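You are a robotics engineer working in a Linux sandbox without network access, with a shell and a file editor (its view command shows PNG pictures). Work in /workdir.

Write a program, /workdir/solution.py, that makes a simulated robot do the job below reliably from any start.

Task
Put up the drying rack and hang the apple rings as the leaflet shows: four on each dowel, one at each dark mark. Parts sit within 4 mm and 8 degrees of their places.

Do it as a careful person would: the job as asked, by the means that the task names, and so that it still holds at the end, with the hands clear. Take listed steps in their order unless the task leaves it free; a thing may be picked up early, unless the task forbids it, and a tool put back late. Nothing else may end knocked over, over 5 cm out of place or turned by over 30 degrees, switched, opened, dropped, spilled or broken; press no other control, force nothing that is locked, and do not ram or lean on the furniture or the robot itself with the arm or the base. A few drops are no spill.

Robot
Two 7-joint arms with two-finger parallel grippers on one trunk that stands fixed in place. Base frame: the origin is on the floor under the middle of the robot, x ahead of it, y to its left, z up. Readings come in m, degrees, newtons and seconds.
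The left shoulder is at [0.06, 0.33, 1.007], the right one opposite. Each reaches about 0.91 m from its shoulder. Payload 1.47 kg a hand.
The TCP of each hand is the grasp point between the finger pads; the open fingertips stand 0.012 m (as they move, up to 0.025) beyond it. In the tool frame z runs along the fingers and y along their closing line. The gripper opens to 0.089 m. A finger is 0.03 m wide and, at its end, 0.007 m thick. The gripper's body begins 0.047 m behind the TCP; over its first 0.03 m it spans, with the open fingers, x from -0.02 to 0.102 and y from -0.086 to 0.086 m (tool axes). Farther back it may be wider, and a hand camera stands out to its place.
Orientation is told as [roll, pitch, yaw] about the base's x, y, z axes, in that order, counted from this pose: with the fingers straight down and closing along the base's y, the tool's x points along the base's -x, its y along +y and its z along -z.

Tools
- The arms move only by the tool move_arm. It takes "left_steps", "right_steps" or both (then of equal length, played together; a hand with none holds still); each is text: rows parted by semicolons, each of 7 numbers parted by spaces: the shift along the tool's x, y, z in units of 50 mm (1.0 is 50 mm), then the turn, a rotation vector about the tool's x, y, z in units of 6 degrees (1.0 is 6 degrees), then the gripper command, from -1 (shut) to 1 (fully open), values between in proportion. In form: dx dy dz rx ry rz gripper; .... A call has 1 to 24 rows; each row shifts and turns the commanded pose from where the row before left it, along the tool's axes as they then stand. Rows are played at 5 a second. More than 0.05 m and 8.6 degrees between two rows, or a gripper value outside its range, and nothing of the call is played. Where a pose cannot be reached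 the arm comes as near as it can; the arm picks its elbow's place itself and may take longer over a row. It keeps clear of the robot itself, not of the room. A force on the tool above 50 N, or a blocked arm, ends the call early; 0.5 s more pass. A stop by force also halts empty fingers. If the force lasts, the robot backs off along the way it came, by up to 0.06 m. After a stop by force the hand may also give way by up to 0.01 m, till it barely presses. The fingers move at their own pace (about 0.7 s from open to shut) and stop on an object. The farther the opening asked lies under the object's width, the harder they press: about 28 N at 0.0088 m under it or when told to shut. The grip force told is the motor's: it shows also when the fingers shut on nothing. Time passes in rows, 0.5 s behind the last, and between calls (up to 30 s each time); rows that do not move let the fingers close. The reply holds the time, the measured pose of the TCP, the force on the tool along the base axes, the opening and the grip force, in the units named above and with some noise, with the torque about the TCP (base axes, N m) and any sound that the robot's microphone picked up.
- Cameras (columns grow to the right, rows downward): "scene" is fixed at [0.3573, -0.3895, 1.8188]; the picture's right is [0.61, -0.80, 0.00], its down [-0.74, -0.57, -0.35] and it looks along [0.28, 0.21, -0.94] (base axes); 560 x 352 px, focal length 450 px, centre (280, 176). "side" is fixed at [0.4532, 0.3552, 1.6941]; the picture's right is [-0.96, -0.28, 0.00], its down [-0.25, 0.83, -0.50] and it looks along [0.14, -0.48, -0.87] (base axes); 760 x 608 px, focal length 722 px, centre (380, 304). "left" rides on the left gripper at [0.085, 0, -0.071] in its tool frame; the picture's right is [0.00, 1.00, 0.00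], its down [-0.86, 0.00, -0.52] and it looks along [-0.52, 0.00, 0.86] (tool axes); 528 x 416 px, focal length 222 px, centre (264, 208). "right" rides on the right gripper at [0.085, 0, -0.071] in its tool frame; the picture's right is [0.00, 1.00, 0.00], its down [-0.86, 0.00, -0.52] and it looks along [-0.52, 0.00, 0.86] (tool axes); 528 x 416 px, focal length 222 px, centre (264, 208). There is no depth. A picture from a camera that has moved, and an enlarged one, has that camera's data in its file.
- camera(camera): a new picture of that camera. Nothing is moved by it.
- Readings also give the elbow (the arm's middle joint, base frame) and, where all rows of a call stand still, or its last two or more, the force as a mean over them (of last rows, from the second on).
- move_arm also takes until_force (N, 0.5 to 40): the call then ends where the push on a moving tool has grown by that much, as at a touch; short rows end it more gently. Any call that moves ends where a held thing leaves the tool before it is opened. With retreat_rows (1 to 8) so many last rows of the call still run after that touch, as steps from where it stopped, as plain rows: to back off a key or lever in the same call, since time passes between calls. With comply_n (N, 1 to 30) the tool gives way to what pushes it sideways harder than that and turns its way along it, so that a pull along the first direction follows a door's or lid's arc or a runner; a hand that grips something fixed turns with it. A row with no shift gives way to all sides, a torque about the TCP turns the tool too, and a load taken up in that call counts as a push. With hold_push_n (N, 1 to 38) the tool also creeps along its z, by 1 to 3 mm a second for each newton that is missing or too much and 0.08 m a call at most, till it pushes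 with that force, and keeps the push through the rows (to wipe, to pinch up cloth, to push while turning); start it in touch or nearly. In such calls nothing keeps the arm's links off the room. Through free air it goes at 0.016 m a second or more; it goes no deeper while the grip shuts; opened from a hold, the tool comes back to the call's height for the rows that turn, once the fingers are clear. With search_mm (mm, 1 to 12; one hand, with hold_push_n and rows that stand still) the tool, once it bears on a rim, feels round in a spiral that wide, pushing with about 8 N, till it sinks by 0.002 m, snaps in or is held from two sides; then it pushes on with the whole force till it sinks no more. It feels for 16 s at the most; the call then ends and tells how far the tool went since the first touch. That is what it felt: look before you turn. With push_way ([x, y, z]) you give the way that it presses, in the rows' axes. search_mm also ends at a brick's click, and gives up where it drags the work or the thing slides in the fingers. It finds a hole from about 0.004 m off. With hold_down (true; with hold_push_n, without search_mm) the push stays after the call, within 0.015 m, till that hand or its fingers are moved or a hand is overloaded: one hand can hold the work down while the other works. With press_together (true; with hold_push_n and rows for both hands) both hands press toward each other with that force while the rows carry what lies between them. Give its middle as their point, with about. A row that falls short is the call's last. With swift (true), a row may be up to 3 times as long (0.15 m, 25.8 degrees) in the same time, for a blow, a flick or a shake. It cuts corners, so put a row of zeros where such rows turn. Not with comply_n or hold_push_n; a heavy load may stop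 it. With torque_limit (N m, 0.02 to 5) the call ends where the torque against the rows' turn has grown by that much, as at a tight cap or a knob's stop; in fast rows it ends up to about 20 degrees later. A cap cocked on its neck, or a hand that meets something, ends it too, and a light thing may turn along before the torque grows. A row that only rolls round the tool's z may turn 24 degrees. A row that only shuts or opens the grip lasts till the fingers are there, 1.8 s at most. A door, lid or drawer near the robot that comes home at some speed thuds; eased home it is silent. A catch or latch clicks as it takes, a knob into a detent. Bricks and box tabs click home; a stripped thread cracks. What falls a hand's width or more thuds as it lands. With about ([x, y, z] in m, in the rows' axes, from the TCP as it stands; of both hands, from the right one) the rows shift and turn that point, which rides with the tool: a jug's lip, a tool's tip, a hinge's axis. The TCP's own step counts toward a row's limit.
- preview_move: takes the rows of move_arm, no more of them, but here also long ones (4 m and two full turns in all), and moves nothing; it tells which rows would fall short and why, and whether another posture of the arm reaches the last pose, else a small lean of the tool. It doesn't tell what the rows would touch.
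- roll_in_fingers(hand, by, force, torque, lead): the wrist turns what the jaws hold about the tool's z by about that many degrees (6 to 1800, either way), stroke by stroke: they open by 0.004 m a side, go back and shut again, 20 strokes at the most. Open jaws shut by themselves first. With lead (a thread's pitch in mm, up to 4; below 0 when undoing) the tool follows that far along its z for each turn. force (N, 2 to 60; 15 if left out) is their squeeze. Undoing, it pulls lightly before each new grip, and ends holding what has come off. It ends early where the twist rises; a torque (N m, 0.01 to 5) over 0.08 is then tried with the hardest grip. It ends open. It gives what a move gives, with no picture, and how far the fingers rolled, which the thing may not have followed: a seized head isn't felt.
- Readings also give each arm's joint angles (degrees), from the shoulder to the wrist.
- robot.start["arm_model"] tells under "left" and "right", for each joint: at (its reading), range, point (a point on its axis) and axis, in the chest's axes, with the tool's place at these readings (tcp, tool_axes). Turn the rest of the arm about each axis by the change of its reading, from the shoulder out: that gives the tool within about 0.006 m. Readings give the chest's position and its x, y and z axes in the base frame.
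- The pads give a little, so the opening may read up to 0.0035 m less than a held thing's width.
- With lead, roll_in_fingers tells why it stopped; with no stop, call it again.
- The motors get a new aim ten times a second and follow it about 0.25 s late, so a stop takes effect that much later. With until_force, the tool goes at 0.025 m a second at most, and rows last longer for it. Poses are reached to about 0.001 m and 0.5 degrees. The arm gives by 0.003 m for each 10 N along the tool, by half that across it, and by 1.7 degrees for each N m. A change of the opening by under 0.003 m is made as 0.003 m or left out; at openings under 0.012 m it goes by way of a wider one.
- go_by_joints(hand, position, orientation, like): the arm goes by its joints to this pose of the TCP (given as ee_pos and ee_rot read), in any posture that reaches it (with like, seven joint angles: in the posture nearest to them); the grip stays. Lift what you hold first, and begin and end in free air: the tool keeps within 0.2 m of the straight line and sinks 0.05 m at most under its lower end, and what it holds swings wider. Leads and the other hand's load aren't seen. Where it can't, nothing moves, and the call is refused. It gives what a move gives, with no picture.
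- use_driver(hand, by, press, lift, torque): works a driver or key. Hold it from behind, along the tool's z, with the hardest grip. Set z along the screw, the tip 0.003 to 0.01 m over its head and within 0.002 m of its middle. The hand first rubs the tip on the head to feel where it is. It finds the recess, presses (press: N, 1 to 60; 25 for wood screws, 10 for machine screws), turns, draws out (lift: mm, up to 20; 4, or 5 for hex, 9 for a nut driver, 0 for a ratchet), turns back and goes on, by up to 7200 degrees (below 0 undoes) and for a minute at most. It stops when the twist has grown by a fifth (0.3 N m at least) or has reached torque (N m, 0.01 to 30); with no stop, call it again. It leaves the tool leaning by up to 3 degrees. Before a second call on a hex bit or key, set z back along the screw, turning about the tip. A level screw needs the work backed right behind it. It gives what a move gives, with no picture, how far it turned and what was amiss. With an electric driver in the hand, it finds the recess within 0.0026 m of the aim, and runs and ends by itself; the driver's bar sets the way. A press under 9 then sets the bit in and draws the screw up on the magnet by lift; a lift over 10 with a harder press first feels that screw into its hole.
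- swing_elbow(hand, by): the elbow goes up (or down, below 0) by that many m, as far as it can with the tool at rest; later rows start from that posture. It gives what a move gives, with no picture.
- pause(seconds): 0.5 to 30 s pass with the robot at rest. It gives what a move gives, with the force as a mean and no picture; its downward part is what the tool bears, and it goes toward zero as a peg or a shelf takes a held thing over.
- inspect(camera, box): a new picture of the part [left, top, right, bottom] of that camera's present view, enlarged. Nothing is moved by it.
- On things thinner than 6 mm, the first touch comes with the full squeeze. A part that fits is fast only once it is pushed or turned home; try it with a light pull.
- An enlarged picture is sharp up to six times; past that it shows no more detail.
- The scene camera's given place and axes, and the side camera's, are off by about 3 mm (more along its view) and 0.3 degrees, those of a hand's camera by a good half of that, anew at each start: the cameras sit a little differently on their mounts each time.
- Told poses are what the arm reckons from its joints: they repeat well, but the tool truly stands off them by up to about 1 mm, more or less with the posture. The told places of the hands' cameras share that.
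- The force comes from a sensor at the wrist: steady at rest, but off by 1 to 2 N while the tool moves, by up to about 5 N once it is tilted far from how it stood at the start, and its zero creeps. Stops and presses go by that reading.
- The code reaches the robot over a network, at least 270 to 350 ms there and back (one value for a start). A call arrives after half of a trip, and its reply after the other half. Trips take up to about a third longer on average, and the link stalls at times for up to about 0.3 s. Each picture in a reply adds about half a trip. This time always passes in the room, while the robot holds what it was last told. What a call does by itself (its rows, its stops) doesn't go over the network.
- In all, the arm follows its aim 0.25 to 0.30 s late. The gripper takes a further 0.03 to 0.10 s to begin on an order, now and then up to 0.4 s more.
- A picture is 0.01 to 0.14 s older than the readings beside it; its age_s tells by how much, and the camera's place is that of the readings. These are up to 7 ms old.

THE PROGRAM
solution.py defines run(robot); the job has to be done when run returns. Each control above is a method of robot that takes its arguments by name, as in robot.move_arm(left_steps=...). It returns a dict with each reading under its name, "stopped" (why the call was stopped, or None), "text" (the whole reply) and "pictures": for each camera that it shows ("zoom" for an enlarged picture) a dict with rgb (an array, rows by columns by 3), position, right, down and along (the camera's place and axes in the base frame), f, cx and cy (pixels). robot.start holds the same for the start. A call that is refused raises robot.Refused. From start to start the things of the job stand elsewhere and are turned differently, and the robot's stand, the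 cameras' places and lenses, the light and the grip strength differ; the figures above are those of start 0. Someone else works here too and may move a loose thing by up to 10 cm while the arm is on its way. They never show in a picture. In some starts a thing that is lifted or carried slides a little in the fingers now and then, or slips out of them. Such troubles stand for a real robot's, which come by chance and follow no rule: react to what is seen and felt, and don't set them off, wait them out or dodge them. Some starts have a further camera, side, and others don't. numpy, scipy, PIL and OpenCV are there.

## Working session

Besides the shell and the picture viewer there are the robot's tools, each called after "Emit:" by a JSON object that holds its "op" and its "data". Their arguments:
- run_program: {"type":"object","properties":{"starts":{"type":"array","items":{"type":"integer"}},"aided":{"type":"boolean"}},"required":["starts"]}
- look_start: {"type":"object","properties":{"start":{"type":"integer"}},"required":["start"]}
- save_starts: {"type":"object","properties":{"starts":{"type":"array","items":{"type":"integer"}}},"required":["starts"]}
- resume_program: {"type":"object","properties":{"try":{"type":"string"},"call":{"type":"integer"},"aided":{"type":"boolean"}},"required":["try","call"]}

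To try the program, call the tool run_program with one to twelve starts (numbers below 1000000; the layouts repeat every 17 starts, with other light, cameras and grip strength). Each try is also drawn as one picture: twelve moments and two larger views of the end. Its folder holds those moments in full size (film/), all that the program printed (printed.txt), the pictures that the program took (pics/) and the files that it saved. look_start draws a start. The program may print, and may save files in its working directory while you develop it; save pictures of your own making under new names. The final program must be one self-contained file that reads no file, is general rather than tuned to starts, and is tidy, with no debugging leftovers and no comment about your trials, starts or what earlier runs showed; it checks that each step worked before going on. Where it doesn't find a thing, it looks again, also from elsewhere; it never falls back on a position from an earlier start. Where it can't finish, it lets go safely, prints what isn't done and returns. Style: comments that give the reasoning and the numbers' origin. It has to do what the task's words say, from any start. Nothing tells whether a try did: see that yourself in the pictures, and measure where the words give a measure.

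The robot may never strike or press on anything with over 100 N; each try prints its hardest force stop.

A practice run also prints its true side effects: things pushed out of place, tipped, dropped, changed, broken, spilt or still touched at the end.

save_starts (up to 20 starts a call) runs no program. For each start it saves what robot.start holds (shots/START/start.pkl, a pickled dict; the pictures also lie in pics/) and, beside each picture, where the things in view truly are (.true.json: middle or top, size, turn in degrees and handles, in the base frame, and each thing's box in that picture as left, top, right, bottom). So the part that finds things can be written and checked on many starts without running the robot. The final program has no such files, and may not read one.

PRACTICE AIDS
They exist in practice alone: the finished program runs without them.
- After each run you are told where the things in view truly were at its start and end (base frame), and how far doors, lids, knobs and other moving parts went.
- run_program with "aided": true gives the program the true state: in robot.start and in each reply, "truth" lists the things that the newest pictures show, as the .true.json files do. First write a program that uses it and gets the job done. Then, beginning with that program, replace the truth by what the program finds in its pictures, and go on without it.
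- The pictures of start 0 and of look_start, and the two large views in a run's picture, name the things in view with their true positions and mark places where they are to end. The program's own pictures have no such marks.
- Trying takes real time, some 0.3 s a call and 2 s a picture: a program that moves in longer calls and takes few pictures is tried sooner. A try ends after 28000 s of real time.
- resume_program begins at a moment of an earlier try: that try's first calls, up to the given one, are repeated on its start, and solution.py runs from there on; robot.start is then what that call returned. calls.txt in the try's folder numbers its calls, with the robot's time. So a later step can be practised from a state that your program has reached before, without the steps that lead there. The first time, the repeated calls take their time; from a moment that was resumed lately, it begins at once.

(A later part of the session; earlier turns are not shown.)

```bash
cd /workdir; cat src/f_hand.py
```

```text
# ---------------------------------------------------------------- arms and hands

class Arm:
    """The kinematics of one arm. The controller takes the least joint motion that follows the
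    tool, and so does `solve`, so a move can be tried out here before it is made."""
    ELBOW_UP = np.array([[0, 10, 0, 120, 0, bend, 0.0] for bend in (25, -35)])     # wrist bent either way

    def __init__(self, start, name):
        model = start['arm_model'][name]
        chest = Pose(start['chest position'], np.array(start['chest axes']).T)
        self.at = np.array(model['at'])
        self.axes = unit(np.array(model['axis']) @ chest.R.T)
        self.points = chest.at(model['point'])
        x, _, z = np.array(model['tool_axes'])
        self.tool = chest * Pose(model['tcp'], frame(z, x))
        self.low, self.high = np.array(model['range']).T + [[8], [-8]]
        self.low[3] = 27            # the elbow is stretched at 23

    def forward(self, q):
        """The tool's pose, and each joint's place and axis."""
        link, points, axes = Pose(np.zeros(3)), [], []
        for axis, point, angle in zip(self.axes, self.points, q - self.at):
            points.append(link.at(point))
            axes.append(link.R @ axis)
            R = turn(axis, angle)
            link = link * Pose(point - R @ point, R)
        return link * self.tool, np.array(points), np.array(axes)

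    def strain(self, q):
        """How far each joint is into the margin at its ends."""
        return np.maximum(0, np.maximum(self.low - q, q - self.high))

    @staticmethod
    def twist(q):
        """How far the rolling joints are turned (they end at 175); a nearly stretched elbow counts alike."""
        return max(np.abs(q[::2]).max(), 200 - 1.5 * q[3])

    @staticmethod
    def is_tame(joints):
        """Whether the elbow stays up along a track. Where joints race, the arm passes near a
        singular posture, and which way the controller leaves that cannot be foretold."""
        elbow = np.abs(np.array(joints)[:, 2])
        return elbow.max() < max(30, elbow[0] + 5) and np.abs(np.diff(joints, axis=0)).max() < 18

    def solve(self, pose, q, upright=0):
        """Joints near q for a pose, or None; the first `upright` steps also turn the elbow up."""
        low, high = np.minimum(self.low, q - 0.5), np.maximum(self.high, q + 0.5)     # it may start in the margin
        for i in range(40):
            tool, points, axes = self.forward(q)
            # 0.3 m weighs turns against shifts.
            miss = np.r_[pose.p - tool.p, 0.3 * np.radians(turn_of(pose.R @ tool.R.T))]
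            settling = i < upright
            if norm(miss) < 3e-4 and not settling:
                return q
            J = np.vstack([np.cross(axes, tool.p - points).T, 0.3 * axes.T])
            inverse = J.T @ np.linalg.inv(J @ J.T + (1e-5 + 0.1 * miss @ miss) * np.eye(6))
            step = np.degrees(inverse @ miss)
            if settling:
                wish = -q * [0, 0, 0.5, 0, 0.1, 0, 0]
                step += wish - inverse @ J @ wish
            q = np.clip(q + step * min(1, 20 / np.abs(step).max()), low, high)
        return None

    def upright_postures(self, pose):
        """The elbow-up postures for a pose: the wrist can be bent either way."""
        first = next((q for q in (self.solve(pose, seed, 25) for seed in self.ELBOW_UP) if q is not None), None)
        if first is None:
            return []
        flipped = first * [1, 1, 1, 1, 1, -1, 1]
        flipped[[4, 6]] -= 180 * np.sign(flipped[[4, 6]])
        second = self.solve(pose, np.clip(flipped, self.low, self.high), 25)
        return [first] if second is None or np.abs(second - first).max() < 15 else [first, second]


# One way to do a thing: the hand passes through the stops. `onward()` gives the poses that it must
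# be able to reach afterwards, or None if there are none that would do.
Option = collections.namedtuple('Option', 'cost stops part onward', defaults=(None, tuple))


def path_through(stops, length, angle):
    """Poses along the straight lines from stop to stop (the first left out), at most so far apart."""
    poses = []
    for a, b in zip(stops, stops[1:]):
        distance, turned = a.gap_to(b)
        count = int(max(1, np.ceil(distance / length), np.ceil(turned / angle)))
        poses += [a.toward(b, (i + 1) / count) for i in range(count)]
    return poses


class Hand:
    WIDEST = 0.0888
    CRUISE = 0.875                              # the hung rings reach up to 0.858
    DOWNWARD = 31                               # the tool's tilt at which the camera looks straight down

    def __init__(self, robot, world, name, readings):
        self.robot, self.world, self.name, self.readings = robot, world, name, readings
        self.side = 1 if name == 'left' else -1
        self.arm = Arm(robot.start, name)
        self.other = None
        self.asked = self.WIDEST
        self.load = {}                          # part -> its pose in tool axes; the gripped one first
        self.mount = self.pose.inverse() * told_camera(robot.start['pictures'][name])
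        self.skins = {}
        self.tried = []                         # where the options ended that it has set out for

    # -- readings

    def read(self, key):
        return self.readings[f'{self.name}_{key}']

    @property
    def pose(self):
        told = Rotation.from_euler('xyz', self.read('ee_rot'), degrees=True).as_matrix()
        return Pose(self.read('ee_pos'), told @ np.diag([-1.0, 1.0, -1.0]))

    @property
    def joints(self):
        return np.array(self.read('joint angles'))

    @property
    def gap(self):
        return self.read('finger_gap')

    @property
    def held(self):
        return next(iter(self.load), None)

    @property
    def girth(self):
        """The links are up to 75 mm thick from their axes. The empty hand plans with 10 mm to spare,
        so that its plan still holds when a part sits a little otherwise than foreseen."""
        return 0.075 if self.load else 0.085

    def note(self, reply):
        self.readings.update(reply)
        for hand in (self, self.other):
            for part, grip in hand.load.items():
                part.pose = hand.pose * grip
        return reply

    def carry(self, part):
        """From now on the part rides with the tool as it lies at present, and so do the rings on it."""
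        for rider in [part, *(self.world.rings_on(part) if type(part) is Dowel else ())]:
            self.load[rider], rider.carried = self.pose.inverse() * rider.pose, True

    def unload(self, *parts):
        for part in parts or list(self.load):
            self.load.pop(part, None)
            part.carried = False

    def holds_something(self):
        """Fingers that stopped short of what was asked, and press, have something between them."""
        return self.gap > self.asked + (0.004 if self.asked == 0 else 0.0003) and self.read('grasp_force') > 0.5

    def blocks(self):
        return [b.moved(self.pose) for b in hand_blocks(self.gap)]

    # -- pictures

    def picture(self, raw, reply):
        self.note(reply)
        joints = self.other.arm.forward(self.other.joints)[1]
        links = [Block(Pose((a + b) / 2, frame(b - a, X + 0.01)), [0.06, 0.06, norm(b - a) / 2 + 0.04])
                 for a, b in ((joints[3], joints[4]), (joints[4], joints[6]))]
        return Picture(raw, self.pose * self.mount, self.blocks() + self.other.blocks() + links)

    def look(self, points=None):
        """A picture; with points, one enlarged as far as it still shows them all."""
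        if points is None:
            reply = self.robot.camera(camera=self.name)
            return self.picture(reply['pictures'][self.name], reply)
        lens = self.robot.start['pictures'][self.name]
        size = np.array(lens['rgb'].shape[1::-1])
        seen = (self.pose * self.mount).local(points)
        uv = np.clip([lens['cx'], lens['cy']] + lens['f'] * seen[:, :2] / np.maximum(seen[:, 2:], 0.01), 0, size)
        half = size * np.clip(((np.ptp(uv, axis=0) + 30) / size).max(), 0.2, 1) / 2
        middle = np.clip((uv.min(0) + uv.max(0)) / 2, half, size - half)
        reply = self.robot.inspect(camera=self.name, box=[int(round(v)) for v in (*(middle - half), *(middle + half))])
        return self.picture(reply['pictures']['zoom'], reply)

    def look_at(self, *parts):
        return self.look(np.vstack([p.block().skin(0.05) for p in parts]))

    def regrip(self, pose):
        """The held part turns out to lie at a pose; what rides on it goes along."""
        change = pose * self.held.pose.inverse()
        for part in self.load:
            part.pose = change * part.pose
            self.load[part] = self.pose.inverse() * part.pose

    def measure_grip(self, pictures, play, reach=0.004, starts=()):
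        """See how the held part sits. Between the pads it can only slide, and swing about the closing line."""
        world, part, tool = self.world, self.held, self.pose
        before = part.pose
        if not world.measure(part, pictures, play, reach, starts=starts):
            pads, slides = tool.at(fingertip(self.gap) * Z), (0, -0.004, 0.004, -0.008, 0.008)
            slid = [before.turned(turn(tool.R[:, 1], a), pads).shifted(tool.R @ [x, 0, z])
                    for a, x, z in itertools.product(range(-15, 16, 3), slides, slides)]
            if not world.seek(part, pictures, slid, play, reach, needed=0.7):
                return False
        found, part.pose = part.pose, before
        self.regrip(found)
        return True

    def calibrate(self):
        """Find how the camera really sits on its mount, from where it sees the fingertips."""
        self.open(0.058)
        picture = self.look(self.pose.at([[0.015, s * 0.036, 0.02] for s in (-1, 1)]))
        tips = Fingertips(self.pose, self.gap)
        picture.hands = []
        starts = [tips.pose.shifted(np.array([a, 0, b]) @ picture.axes)
                  for a in (-0.003, -0.0015, 0, 0.0015, 0.003) for b in (-0.003, 0, 0.003)]
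        pose, support, _ = best_fit(tips, [picture], [0.003, 0.003, 0.003, 0, 0, 0], 0.003, (), starts)
        if support > 0.8:
            self.mount = self.mount.shifted(-tips.pose.local(pose.p))
        return support > 0.8

    # -- planning

    def skin(self, gap, load):
        key = round(gap, 3)
        if key not in self.skins:
            self.skins[key] = np.vstack([b.skin(0.005 if b.pose.p[2] > -0.03 else 0.012) for b in hand_blocks(key)])
        return np.vstack([self.skins[key], *(Block(grip, p.half, p.disc).skin(0.008) for p, grip in load.items())])

    def room(self, poses, gap=None, target=None, load=None):
        """For each pose, how far hand and load stay from things (30 mm at most), and above table and mats."""
        load = self.load if load is None else load
        skin = self.skin(self.gap if gap is None else gap, load)
        world = self.world
        things = [p.block() for p in world.parts() if p not in load and p is not target]
        things += world.rest + self.other.blocks()
        mats = [Block(m.pose, MAT_HALF + [0.003, 0.003, 0]) for m in world.all(Mat)]     # their edges are known to 2 mm
        rooms, heights = [], []
        for pose in poses:
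            points = pose.at(skin)
            low, high = points.min(0) - 0.03, points.max(0) + 0.03

            def nearest(blocks):
                for block in blocks:
                    size = np.abs(block.pose.R) @ block.half
                    if np.all(block.pose.p + size > low) and np.all(block.pose.p - size < high):
                        yield block.distance(points).min()
            rooms.append(min([0.03, world.distance_to_tall(points).min(), *nearest(things)]))
            heights.append(min([points[:, 2].min() - TABLE, *nearest(mats)]))
        return np.array(rooms), np.array(heights)

    def arm_room(self, q):
        """How far the axes of elbow, forearm and wrist stay from walls, table and high parts. A part
        only ever meets the wrist's housing, which is 25 mm thinner than the links. The forearm
        keeps 40 mm more from a wall: beside the robot, out of sight, a door frame may stand out."""
        _, joints, axes = self.arm.forward(q)
        forearm = pointing(axes[4], joints[3] - joints[4])
        points = np.array([joints[6], joints[4], joints[4] + 0.15 * forearm, joints[4] + 0.3 * forearm, joints[3]])
        high = [p for p in self.world.parts() if p.pose.p[2] > TABLE + 0.03 and p not in self.load]
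        near = [p.block().distance(joints[4]) + 0.025 for p in high if norm(p.pose.p - joints[4]) < 0.2]
        return min([*self.world.distance_to_tall(points) - [0, 0, 0.04, 0.04, 0.04], points[:, 2].min() - TABLE, *near])

    def follow(self, stops, q, steered=True):
        """Poses and joints along straight moves from stop to stop, or None if the arm cannot make
        them: either steered with the elbow up, or as the controller would by itself."""
        needed, allowed = min(self.girth, self.arm_room(q) - 0.002), self.arm.strain(q) + 1
        track = [(stops[0], q)]
        for pose in path_through(stops, 0.04, 6):
            q = self.arm.solve(pose, q, 2 if steered else 0)
            if q is None or self.arm_room(q) < needed or np.any(self.arm.strain(q) > allowed):
                return None
            track.append((pose, q))
        return track

    def postures(self, *stops):
        """Elbow-up joints for the first pose from which the arm can go on through the others,
        each with the worst twist on the way; the least twisted first."""
        tracks = [self.follow(stops, q) for q in self.arm.upright_postures(stops[0]) if self.arm_room(q) > self.girth]
        return sorted(((max(self.arm.twist(q) for _, q in t), t[0][1]) for t in tracks if t), key=lambda found: found[0])

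    def is_free(self, poses, needed):
        for start in range(3):      # every third pose first, so that a blocked way is soon dropped
            rooms, heights = self.room(poses[start::3])
            if np.any(rooms < needed) or np.any(heights < 0.003):
                return False
        return True

    def way_up(self, pose, more):
        """Stops from a pose to where hand and load pass over the finished rack, and that much more.
        Where the arm is stretched, the way leans toward its shoulder."""
        lowest = pose.at(self.skin(self.gap, self.load))[:, 2].min()
        rise = max(0, self.CRUISE - lowest) + more
        outward = (pose.p - self.arm.points[1]) * [1, 1, 0]
        lean = np.clip(norm(outward) - 0.74, 0, 0.06 + more)
        top = pose.shifted(rise * Z - lean * unit(outward))
        return [pose, pose.shifted(min(rise, 0.02) * Z), top] if lean else [pose, top]

    def low_ways(self, goal):
        """Stops of free ways to the goal on straight lines: direct, else level and round what
        stands between, else as little higher as need be. They never bend toward the table's edge."""
        here = self.pose
        needed = min(0.008, self.room([here, goal])[0].min() - 0.001)
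        aside = unit(np.cross(Z, goal.p - here.p + 1e-6 * X))
        ways = [[here, goal]]
        for height in max(here.p[2], goal.p[2]) + np.array([0, 0.015, 0.04, 0.07, 0.1, 0.15]):
            up, over = (p.shifted((height - p.p[2]) * Z) for p in (here, goal))
            bends = [up.toward(over, share).shifted(sign * by * aside)
                     for by, sign, share in itertools.product((0.025, 0.05, 0.09), (1, -1), (0.5, 0.15, 0.85))]
            ways.append([here, up, over, goal])
            ways += [[here, up, bend, over, goal] for bend in bends if bend.p[0] >= min(here.p[0], goal.p[0])]
        return (way for way in ways if self.is_free(path_through(way, 0.012, 5), needed))

    def swing_is_free(self, start, end):
        """Whether the arm can go by its joints, which all turn evenly, from one posture to another."""
        joints = np.linspace(start, end, 3 + int(np.abs(end - start).max() / 3))
        rooms, heights = self.room([self.arm.forward(q)[0] for q in joints])
        return (rooms.min() >= min(0.018, rooms[0] - 0.002, rooms[-1] - 0.002)
                and heights.min() > max(0.008, min(heights[0], heights[-1], self.CRUISE - TABLE) - 0.012)
                and min(self.arm_room(q) for q in joints) > min(self.girth, self.arm_room(start) - 0.002))

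    def hops(self, track):
        """The few places on a track between which the arm can go by its joints."""
        while len(track) > 1:
            start = track[0][1]
            far = next((i for i in range(len(track) - 1, 1, -1)
                        if np.abs(track[i][1] - start).max() < 50 and self.swing_is_free(start, track[i][1])), 1)
            track = track[far:]
            yield track[0]

    def high_way(self, goal, then):
        """A free way up, across by the joints and down: the stops up, the joints, the stops down."""
        here = self.pose
        needed = min(0.012, self.room([here, goal])[0].min() - 0.001)
        for more in (0, 0.03, 0.06, 0.1, 0.15):
            up, down = self.way_up(here, more), self.way_up(goal, more)[::-1]
            track = self.follow(up, self.joints, steered=False)
            if track and self.is_free(path_through(up, 0.015, 5) + path_through(down, 0.015, 5), needed):
                for _, end in self.postures(*down, *then):
                    if self.swing_is_free(track[-1][1], end):
                        return up, end, down
        return None

    def choose(self, options, gap, load=None):
        """The best of some options, or None. Each millimetre of room up to 12 makes up for a cost
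        of 1, a posture near the arm's limits adds up to 5, and so does each like try before."""
        best, least = None, np.inf
        for option in sorted(options, key=lambda o: o.cost):
            if option.cost - 12 >= least:
                break
            stops = option.stops
            rooms, heights = self.room([stops[0], *path_through(stops, 0.02, 10)], gap, option.part, load)
            alike = sum(stops[-1].is_near(pose, 0.015, 7) for pose in self.tried)
            cost = option.cost - 1000 * min(rooms.min(), 0.012) + 5 * alike
            if cost < least and rooms.min() > 0.0015 and heights.min() > 0.0004 and self.postures(*stops):
                onward = option.onward()
                for twist, _ in self.postures(*stops, *onward)[:1] if onward is not None else ():
                    if cost + max(0, twist - 130) / 8 < least:
                        best, least = option, cost + max(0, twist - 130) / 8
        return best

    # -- moving

    @property
    def home(self):
        return self.viewpoint(-0.17, 0.32)

    def viewpoint(self, ahead, aside, height=0.28):
        """A pose for looking down on the table, from the middle of the work; the elbow keeps off a wall."""
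        x, y, _ = self.world.middle + [ahead, self.side * aside, 0]
        return Pose([x, np.clip(y, -0.42, 0.42), TABLE + height], leaning(0, 35))

    def play(self, rows, **options):
        grip = 2 * self.asked / self.WIDEST - 1
        text = '; '.join(' '.join(f'{v:.5f}' for v in (*row, grip)) for row in rows)
        return self.note(self.robot.move_arm(**{f'{self.name}_steps': text}, **options))

    def open(self, gap):
        """Set the opening, and wait for the fingers (0.7 s for the whole way, 5 rows a second)."""
        rows = 2 + int(abs(self.gap - gap) / 0.02)
        self.asked = gap
        return self.play([np.zeros(6)] * rows)

    def move(self, *stops, pace=0.04, guard=None):
        """Go straight from stop to stop, `pace` per row at most, starting and ending each gently.
        With a guard (N), returns False where the tool met that force on the way."""
        rows, last = [], self.pose
        for start, stop in zip((last, *stops), stops):
            distance, turned = start.gap_to(stop)
            if stop is not stops[-1] and distance < 0.001 and turned < 0.5:
                continue
            count = int(np.ceil(max(distance / pace, turned / min(8, 250 * pace), 0.1) * (1 if guard else np.pi / 2)))
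            for i in range(1, count + 1):
                pose = start.toward(stop, i / count if guard else (1 - np.cos(np.pi * i / count)) / 2)
                rows.append((np.r_[last.local(pose.p) / 0.05, turn_of(last.R.T @ pose.R) / 6], stop))
                last = pose
        for i in range(0, len(rows), 24):
            reply = self.play([r[0] for r in rows[i:i + 24]], **({'until_force': guard} if guard else {}))
            if guard and 'as much as was asked' in (reply['stopped'] or ''):
                return False
            self.check(reply)
        self.check_reached(stops[-1], 0.015)
        return True

    def check_reached(self, goal, within):
        if norm(self.pose.p - goal.p) > within:
            raise Trouble(f'the {self.name} arm fell short')

    def check(self, reply):
        if self.load and ('left the tool' in (reply['stopped'] or '') or self.gap < 0.004):
            raise Trouble(f'the {self.name} hand lost what it held')
        if reply['stopped']:
            raise Trouble(f'the {self.name} arm was stopped: {reply["stopped"]}')

    def settle(self, goal, within=0.0005):
        """Joint friction leaves the tool up to 2 mm off; nudge it until the readings agree."""
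        for _ in range(4):
            if not self.pose.is_near(goal, within, 600 * within):
                self.move(goal, pace=0.01)
        self.check_reached(goal, 0.003)

    def feel_down(self):
        """Let the arm feel round in a spiral for the hole under what it holds."""
        self.play([np.zeros(6)] * 2, hold_push_n=10, search_mm=4, push_way=(-Z @ self.pose.R).tolist())

    def approach(self, options, gap, pace=0.04):
        """Go to the first stop of the best option to which there is a way; returns that, or None."""
        options = list(options)
        for _ in range(6):
            choice = self.choose(options, gap)
            if not choice:
                break
            if self.go(choice.stops[0], [*choice.stops[1:], *choice.onward()], pace):
                self.tried.append(choice.stops[-1])
                return choice
            options = [o for o in options if not o.stops[0].is_near(choice.stops[0], 0.03, 14)]
        return None

    def travel(self, goal, then=(), pace=0.04):
        if not self.go(goal, then, pace):
            raise Trouble(f'the {self.name} hand has no free way')

    def go(self, goal, then=(), pace=0.04):
        """Go to a pose through free air, in a posture from which the poses `then` can be reached;
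        False if there is no such way.

        A load is carried low, so that it would not fall far. The empty hand makes long ways over
        the top and by the joints, which puts the elbow up again: on straight lines the posture
        creeps toward the joints' ends.
        """
        direct = self.load or self.pose.is_near(goal, 0.13, 25)
        return ((direct and self.go_low(goal, then, pace)) or self.go_high(goal, then)
                or (not direct and self.go_low(goal, then, pace))
                or (not self.load and bool(self.postures(goal, *then)) and self.go_high(self.home, ())
                    and (self.go_high(goal, then) or self.go_low(goal, then, pace))))

    def go_low(self, goal, then, pace):
        for way in itertools.islice(self.low_ways(goal), 4):
            track = self.follow(way, self.joints, steered=False)
            if track and self.arm.is_tame([q for _, q in track]) and self.follow([goal, *then], track[-1][1]):
                self.move(*way[1:], pace=pace)
                return True
            # Left to itself the controller would throw the elbow out: set the posture on the way.
            track = self.follow(way, self.joints)
            if track and self.follow([goal, *then], track[-1][1]):
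                return all(self.swing(*hop) for hop in self.hops(track))
        return False

    def go_high(self, goal, then):
        way = self.high_way(goal, then) if len(self.load) < 2 else None        # hung rings must stay level
        if not way:
            return False
        up, joints, (over, *down) = way
        if self.pose.gap_to(up[-1])[0] > 0.003:
            self.move(*up[1:], pace=0.03)
        if not self.swing(over, joints):
            return False
        if over.gap_to(goal)[0] > 0.001:
            self.move(*down, pace=0.03)
        return True

    def swing(self, pose, joints, splits=2):
        told = Rotation.from_matrix(pose.R @ np.diag([-1.0, 1.0, -1.0])).as_euler('xyz', degrees=True)
        try:
            reply = self.robot.go_by_joints(hand=self.name, position=pose.p.tolist(), orientation=told.tolist(),
                                            like=joints.tolist())
        except self.robot.Refused:
            # A long swing that is refused may be granted in halves.
            half = (self.joints + joints) / 2
            return splits > 0 and self.swing(self.arm.forward(half)[0], half, splits - 1) and self.swing(pose, joints, splits - 1)
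        self.check(self.note(reply))
        return True

    def raise_elbow(self):
        """From a low posture the elbow would swing out sideways, where a wall may be."""
        if abs(self.read('elbow')[1]) > 0.43:
            self.note(self.robot.swing_elbow(hand=self.name, by=0.2))

    def make_way(self):
        """Leave the middle of the table to the other hand."""
        if not self.load and (self.side * (self.pose.p - self.world.middle)[1] < 0.2 or self.pose.p[2] < 0.97):
            self.travel(self.home)

    def back_off(self):
        """Leave wherever the empty hand is by the clearest way: up, back along the fingers, or between."""
        here = self.pose
        ways = [here.shifted(0.05 * unit(a * Z - b * here.R[:, 2])) for a, b in ((1, 0), (1, 1), (0, 1))]
        ways = [way for way in ways if self.follow([here, way], self.joints, steered=False)] or ways
        way = max(ways, key=lambda w: np.minimum(self.room(path_through([here, w], 0.005, 5))[0], 0.005).sum())
        self.move(way, pace=0.01, guard=6)

    def grasp(self, part, width=None):
        """Close on a part; False if the fingers did not stop at its width."""
        width = width or part.width
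        asked = width - RING_GIVE if type(part) is Ring else 0
        for _ in range(3):
            if not self.open(asked)['stopped']:
                break
            self.open(width + 0.006)            # a touch that flickered has halted the fingers
        if not self.holds_something():
            self.play([np.zeros(6)] * 2)        # the gripper is at times 0.4 s late
        if self.holds_something() and width - 0.004 < self.gap < width + 0.002:
            self.carry(part)
            return True
        return False

    def still_holds(self):
        """Close again, since a stop halts the fingers, and feel whether the load is between them."""
        gap = self.gap
        self.open(self.asked)
        return self.holds_something() and self.gap > gap - 0.003

    def release(self, gap):
        self.unload()
        self.open(gap)
        if self.gap < gap - 0.003:
            self.play([np.zeros(6)] * 3)

    def let_go(self):
        """The last resort: lower the load until it touches something, and leave it there."""
        self.move(self.pose.shifted((TABLE - self.pose.p[2]) * Z), pace=0.005, guard=3)
        self.release(self.held.opening)
        self.back_off()
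```

```bash
cd /workdir; sed -n 1,340p src/g_job.py
```

```text
# ---------------------------------------------------------------- the job

def up_and_near(along, roll):
    """The direction square to a level axis, rolled from straight up toward the robot."""
    near = unit(np.cross(along, Z))
    near *= -np.sign(near[0])
    return np.cos(np.radians(roll)) * unit(Z - along * along[2]) + np.sin(np.radians(roll)) * near


def from_above(grip):
    return [grip.shifted(0.06 * Z), grip]


class Job:
    GRIP_DEEP = 0.028               # length of dowel between the pads while it is threaded
    GRIP_SHORT = 0.0115             # ... and when centred: it stands 14 mm out of the post
    PAD_CORNER = np.array([0.015, 0, fingertip(Dowel.width)])       # the one that reaches farthest along it
    LEAN, ROLL = 20, 70             # of the hand that holds a dowel, see end_grip
    RAISED = SLOT_DEEP - DOWEL_R + RING_R + 0.004       # above its bed, a ring passes the post by 4 mm
    # Places to look from (ahead, aside, height), round by round as long as something is missing.
    VIEWPOINTS = (((-0.06, 0.22, 0.28), (-0.19, 0.06, 0.28), (-0.22, 0.32, 0.28)),
                  ((-0.04, 0.36, 0.24), (-0.06, 0.08, 0.24), (-0.24, 0.16, 0.22)),
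                  ((-0.14, 0.38, 0.2), (-0.14, 0.2, 0.2), (-0.12, -0.08, 0.3)))

    def __init__(self, robot):
        self.robot, self.world = robot, World()
        readings = dict(robot.start)
        self.left, self.right = self.hands = [Hand(robot, self.world, n, readings) for n in ('left', 'right')]
        self.left.other, self.right.other = self.right, self.left
        self.trued = set()          # the rows that have been set right
        self.checked = False        # whether the last look at the whole rack found all in place
        self.setbacks = 0           # troubles since a step last worked

    def hand_on(self, side):
        return self.left if side > 0 else self.right

    def attempt(self, action, *arguments, times=1):
        """Whether an action went through without a trouble."""
        for _ in range(times):
            try:
                action(*arguments)
                return True
            except (Trouble, self.robot.Refused) as trouble:
                print(trouble)
        return False

    def do(self):
        if self.attempt(self.look_around, times=3):
            for _ in range(70):     # without troubles the job has 19 steps
                self.setbacks = 0 if self.attempt(self.step) else self.setbacks + 1
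                if self.checked or self.setbacks > 6:
                    break
                if self.setbacks:
                    self.attempt(self.recover, times=2)
        self.finish()

    def step(self):
        """Do the next thing in the leaflet's order."""
        world = self.world
        if not world.base:
            raise Trouble('the base is not to be seen')
        for side, row in itertools.product(SIDES, ROWS):
            if not world.post_in(row, side):
                return self.set_post(row, side)
        for row in ROWS:
            if row not in self.trued:
                return self.work_on_row(row, self.hand_on(-row))
        self.look_over_rack()

    def work_on_row(self, row, holder):
        world, threader = self.world, holder.other
        dowel = holder.held or world.dowel_in(row)
        rings = world.rings_on(dowel, threader.side) if dowel else []
        wanted = len(rings) < len(MARKS) and (threader.load or world.loose(Ring))
        if not holder.load:
            if not dowel:
                return self.take_dowel(holder, row)
            return self.lift_dowel(holder, row) if wanted else self.true_row(holder, row)
        if not threader.load:
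            self.hold_level(holder, row)
            for ring, mark in zip(rings, MARKS):
                place = dowel.hanging(threader.side * mark).p
                if norm(ring.pose.p - place) > 0.008:       # it slipped on the way in
                    self.move_hung_ring(threader, dowel, ring, place)
                    return self.look_at_hung_ring(threader, ring)
        if not wanted:
            return self.lay(holder, row)
        if threader.load or self.take_ring(threader, MARKS[len(rings)]):
            self.thread(threader, row, MARKS[len(rings)])

    # -- looking round, and starting afresh after a trouble

    def look_around(self):
        for hand in self.hands:
            hand.raise_elbow()
        for hand in self.hands:
            for aside in (0.3, 0.25, 0.35):
                hand.travel(hand.viewpoint(-0.1, aside))
                if hand.calibrate():
                    break
        pictures = [hand.look() for hand in self.hands]
        self.world.search(pictures, [Base])
        self.survey(pictures)

    def survey(self, pictures):
        """Let the free hands look over the table until everything is accounted for."""
        world, free = self.world, [hand for hand in self.hands if not hand.load]
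        for viewpoints in self.VIEWPOINTS:
            for hand in free:
                hand.other.make_way()
                pictures += [hand.look() for place in viewpoints if hand.go(hand.viewpoint(*place))]
            world.drop_moved(pictures)
            world.search(pictures)
            if world.base and free and not world.is_complete():
                world.search_rack(self.overlook(free[-1]))
                world.search(pictures, fallen=True)
            if world.is_complete():
                break

    def recover(self):
        """Find out what the hands really hold and where everything is now."""
        world = self.world
        for hand in sorted(self.hands, key=lambda h: type(h.held) is Dowel):
            part = hand.held
            if part and not hand.still_holds():
                world.forget(*hand.load)
                hand.release(part.opening)
                hand.back_off()
            elif part and part in world.placed():
                hand.release(hand.gap + 0.012)
                hand.back_off()
            elif not part and hand.pose.p[2] < Hand.CRUISE + 0.03:
                hand.open(min(max(hand.gap + 0.01, hand.asked), Hand.WIDEST))
                hand.back_off()
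        self.survey([hand.look() for hand in self.hands])
        self.trued = {row for row in self.trued if world.is_full(row)}
        for hand in self.hands:
            if type(hand.held) is Dowel:
                hand.carry(hand.held)
            elif hand.held and self.setbacks in (2, 4):     # this grip leads nowhere
                self.set_down(hand)

    def finish(self):
        """Put down what is still held, take the hands away and tell what is not done."""
        for hand in sorted(self.hands, key=lambda h: type(h.held) is Dowel):
            if type(hand.held) is Dowel:
                self.attempt(self.lay, hand, -hand.side)
            elif hand.held:
                self.attempt(self.set_down, hand)
            if hand.held:
                self.attempt(hand.let_go)
        for hand in self.hands:
            self.attempt(hand.make_way)
        faults = list(self.world.faults()) or ['the rings are not checked to be in their places'] * (not self.checked)
        if faults:
            print('not done:', '; '.join(faults))

    def find_base_again(self, picture):
        if not self.world.measure_base([picture], [0.003, 0.003, 0, 0, 0, 0.5]):
            raise Trouble('the base is not where it was')

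    # -- taking and putting down

    def pick(self, hand, parts, grips):
        """Take one of some parts of a kind by the best of its `grips(part)`; False if none will do."""
        if not parts:
            return False
        hand.other.make_way()
        hand.open(parts[0].opening)
        choice = hand.approach([option for part in parts for option in grips(part)], hand.asked)
        if not choice:
            return False
        part = choice.part
        self.look_closely(hand, part)
        # That choice was made from afar. Make it anew, keeping the hand's turn if that can be.
        choice = hand.approach([o._replace(cost=o.cost + hand.pose.gap_to(o.stops[0])[1]) for o in grips(part)], hand.asked)
        if not choice:
            return self.pick(hand, [p for p in parts if p is not part], grips)
        grip = choice.stops[-1]
        hand.move(grip.shifted(0.022 * Z))
        hand.settle(grip.shifted(0.022 * Z), 0.001)
        if not hand.move(grip, guard=3.5) and hand.pose.gap_to(grip)[0] > 0.003:
            raise Trouble('the hand met something on its way down')
        if type(part) is not Ring:
            hand.settle(grip, 0.0008)
        # The pads draw the part to their middle, and square a post.
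        closing = hand.pose.R[:, 1]
        if type(part) is Post:
            part.pose = part.pose.squared(closing)
        if type(part) is not Dowel:
            part.pose = part.pose.shifted(closing * (closing @ (hand.pose.p - part.pose.p)))
        if not hand.grasp(part):
            raise Trouble('the fingers missed')
        hand.move(hand.pose.shifted({Post: 0.012, Ring: 0.02, Dowel: 0.025}[type(part)] * Z), pace=0.01)
        return True

    def look_closely(self, hand, part):
        """Measure a loose part from just above. One picture tells its height and tilt poorly: the ground gives those."""
        world, pictures = self.world, [hand.look_at(part)]
        play = [0.003] * 3 + list(np.minimum(part.play[3:], 0.5 + 5 * part.pose.R[2] ** 2))
        nudged = [part.pose.shifted([x, y, 0]) for x, y in itertools.product(np.arange(-0.01, 0.011, 0.005), repeat=2)]
        if not (world.seek(part, pictures, part.twins(), play) or world.seek(part, pictures, nudged, play, needed=0.7)):
            world.belied.append(part.pose.p)
            world.forget(part)
            raise Trouble('a part is not where it was')
        world.ground(part)

    def fetch(self, hand, kind, grips):
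        """Take a part that lies awkwardly, and put it down properly for a hand. `grips(part)` gives
        costs and poses of the tool."""
        def onward(taker, part, grip):
            held = grip.inverse() * part.pose
            choice = taker.choose(self.spots(part, held, hand.side), part.opening, {part: held})
            return choice and [grip.shifted(0.06 * Z), *choice.stops]

        def options(taker, part):
            return [Option(cost, from_above(grip), part, partial(onward, taker, part, grip)) for cost, grip in grips(part)]
        for taker in (hand, hand.other):
            if not taker.load and self.pick(taker, self.world.loose(kind), partial(options, taker)):
                return self.set_down(taker, hand.side)
        raise Trouble(f'no {kind.__name__.lower()} can be taken')

    def spots(self, part, held, side):
        """Ways to stand a post up, or lay a ring flat, on a clear and even spot beside the rack."""
        world = self.world
        up = held.R[:, 2] if type(part) is Post else pointing(held.R[:, 2], -Z)
        turns = [turn(Z, heading) @ frame(up, Z + 0.3 * X).T for heading in range(-180, 180, 30)]
        turns = [R for R in turns if type(part) is Ring or abs((R @ held.R)[1, 1]) > 0.8]      # the slot as in the rack
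        for x, y in itertools.product(np.arange(-0.16, 0.05, 0.025), np.arange(0.18, 0.35, 0.025)):
            spot = (world.middle + [x, side * y, 0]) * [1, 1, 0] + (TABLE + 0.003) * Z
            on_mat = min([1, *(np.abs(m.pose.local(spot)[:2]).max() - MAT_HALF[0] for m in world.all(Mat))])
            clear = min([0.06, *(b.distance(spot) - part.half[0] for b in world.others(part) + world.rest)])
            if abs(on_mat) > part.half[0] + 0.006 and clear > 0.015:
                for R in turns:
                    tool = placing(held.p, R, spot + (part.half[2] + 2 * MAT_HALF[2] * (on_mat < 0)) * Z)
                    yield Option(20 * norm(spot - part.pose.p) - 200 * clear - 3 * R[0, 0], [tool.shifted(0.025 * Z), tool])

    def set_down(self, hand, side=None):
        part = hand.held
        hand.measure_grip([hand.look_at(part)], [0.001, 0.001, 0.001, 2, 2, 2])
        choice = hand.approach(self.spots(part, hand.load[part], side or hand.side), part.opening, pace=0.02)
        if not choice:
            raise Trouble('there is no room to put a part down')
        hand.move(choice.stops[-1].shifted(-0.006 * Z), pace=0.003, guard=2.5)
        hand.release(part.opening)
        self.world.ground(part)
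        hand.back_off()

    # -- posts

    def seated_tool(self, grip, seat):
        """The tool's pose when the post that it holds so is in its seat, with the hand on the near side."""
        tools = [seat * Pose(np.zeros(3), turn(Z, a)) * grip.inverse() for a in (0, 180)]
        return max(tools, key=lambda tool: tool.R[:, 2] @ seat.R[:, 0])

    def set_post(self, row, side):
        world, hand = self.world, self.hand_on(side)
        seat = world.base.seat(row, side)

        def grips(post):
            """Pads on the two slotted faces, 13 mm under the top; tilted, the arm reaches the far sockets."""
            heading = heading_of(pointing(post.pose.R[:, 0], X))
            aside = side * world.base.pose.local(post.pose.p)[1]
            for tilt in (35, 42, 28, 21, 50) if post.upright else ():
                grip = placing([-0.003, 0, 0.012], leaning(heading, tilt), post.pose.at((POST_HALF[2] - 0.013) * Z))
                tool = self.seated_tool(grip.inverse() * post.pose, seat)
                for twist, _ in hand.postures(*from_above(grip), tool.shifted(0.03 * Z), tool)[:1]:
                    # The inner post first: it would stand in the way of the outer one.
                    cost = abs(tilt - 35) / 5 + max(0, twist - 70) / 10 + 100 * (aside < 0) + 50 * abs(aside)
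                    yield Option(cost, from_above(grip), post, lambda tool=tool: [tool.shifted(0.03 * Z), tool])

        def any_grips(post):
            """Also for a fallen one: somewhere under its top, the pads' corner at or past its axis. At
            these tilts the camera clears the table both while the post lies and when it stands."""
            for roll, tilt, under, past in itertools.product((0, 90, 180, 270), (70, 77, -40, -50, 35),
                                                             (0.03, 0.018, 0.045), (0.006, 0)):
                R = post.pose.R @ leaning(roll, tilt)
                across = post.pose.R @ turn(Z, roll) @ X * np.sign(tilt)
                grip = placing([0.015 * np.sign(R[:, 0] @ across), 0, fingertip(post.width)], R,
                               post.pose.at((POST_HALF[2] - under) * Z) + past * across)
                if R[2, 2] < -0.5:
                    yield 20 * post.upright + 100 * abs(under - 0.03) + 4 * (not past) - 3 * R[0, 0], grip
        if hand.other.load:
            self.set_down(hand.other)
        elif hand.load or self.pick(hand, world.loose(Post), grips):
            self.insert(hand, row, side)
        else:
            self.fetch(hand, Post, any_grips)

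    def insert(self, hand, row, side):
        world, post = self.world, hand.held

        def tool(height, short=0):
            return self.seated_tool(hand.load[post], world.base.seat(row, side) * Pose([-short, 0, height]))
        # Held 25 mm short, the post leaves its socket open to view: one picture shows both, so that
        # the camera's errors drop out. The socket leaves it only 0.5 mm a side.
        hand.travel(tool(SOCKET_DEEP + 0.01, 0.025), then=[tool(0)], pace=0.02)
        socket = world.base.seat(row, side).at([[0.04, s * 0.03, SOCKET_DEEP - POST_HALF[2]] for s in SIDES])
        picture = hand.look(np.vstack([post.block().skin(0.05), socket]))
        if not hand.measure_grip([picture], [0.002, 0.0003, 0.001, 0.2, 2, 0.2]):
            raise Trouble('the post sits badly in the fingers')
        self.find_base_again(picture)
        hand.move(tool(SOCKET_DEEP + 0.004), pace=0.01)
        hand.settle(tool(SOCKET_DEEP + 0.004))
        hand.move(tool(-0.008), pace=0.003, guard=8)
        if not world.post_in(row, side):
            hand.feel_down()
        if not world.post_in(row, side):
            hand.move(tool(SOCKET_DEEP + 0.01), pace=0.01)
            raise Trouble('the post does not go in')
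        hand.release(post.opening)
        post.pose = world.base.seat(row, side)
        hand.move(hand.pose.shifted(0.06 * Z), pace=0.02)
        if not world.measure(post, [hand.look_at(post)], post.play_in_rack, needed=0.5):
            world.forget(post)
            raise Trouble('the post is not in its socket')

    # -- dowels

    def end_grip(self, dowel_pose, side, deep, roll, sunk=0.002):
        """The tool's pose with the last `deep` of the dowel's end on that side between the pads.

        The hand leans away from the rings, to leave room for the other one and for the posts.
        Rolled toward the robot, its pads lie above and below the dowel: they then bear the rings'
        lever by pressure, while friction alone lets the dowel sag at about 0.07 N m (four rings).
        """
        inward = pointing(dowel_pose.R[:, 1], -side * Y)
        out = up_and_near(inward, roll)
        R = frame(np.sin(np.radians(self.LEAN)) * inward - np.cos(np.radians(self.LEAN)) * out, inward)
        corner = dowel_pose.p + (deep - DOWEL_HALF) * inward - sunk * out
        return placing(self.PAD_CORNER, R, corner)

    def holding_at(self, holder, grip, row, height, before=0, roll=ROLL):
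        """The pose of a hand that holds a dowel so, at a height over its forks, with the pads just
        outside the post. The dowel is then still 16 mm too far toward that hand."""
        along = pointing(grip.R[:, 1], X)
        bed = self.world.base.bed(row)
        inward = -holder.side * bed.R[:, 1]
        return placing(grip.p + along * (along @ (self.PAD_CORNER - grip.p)),
                       frame(inward, up_and_near(inward, roll)) @ frame(along, -Z).T,
```

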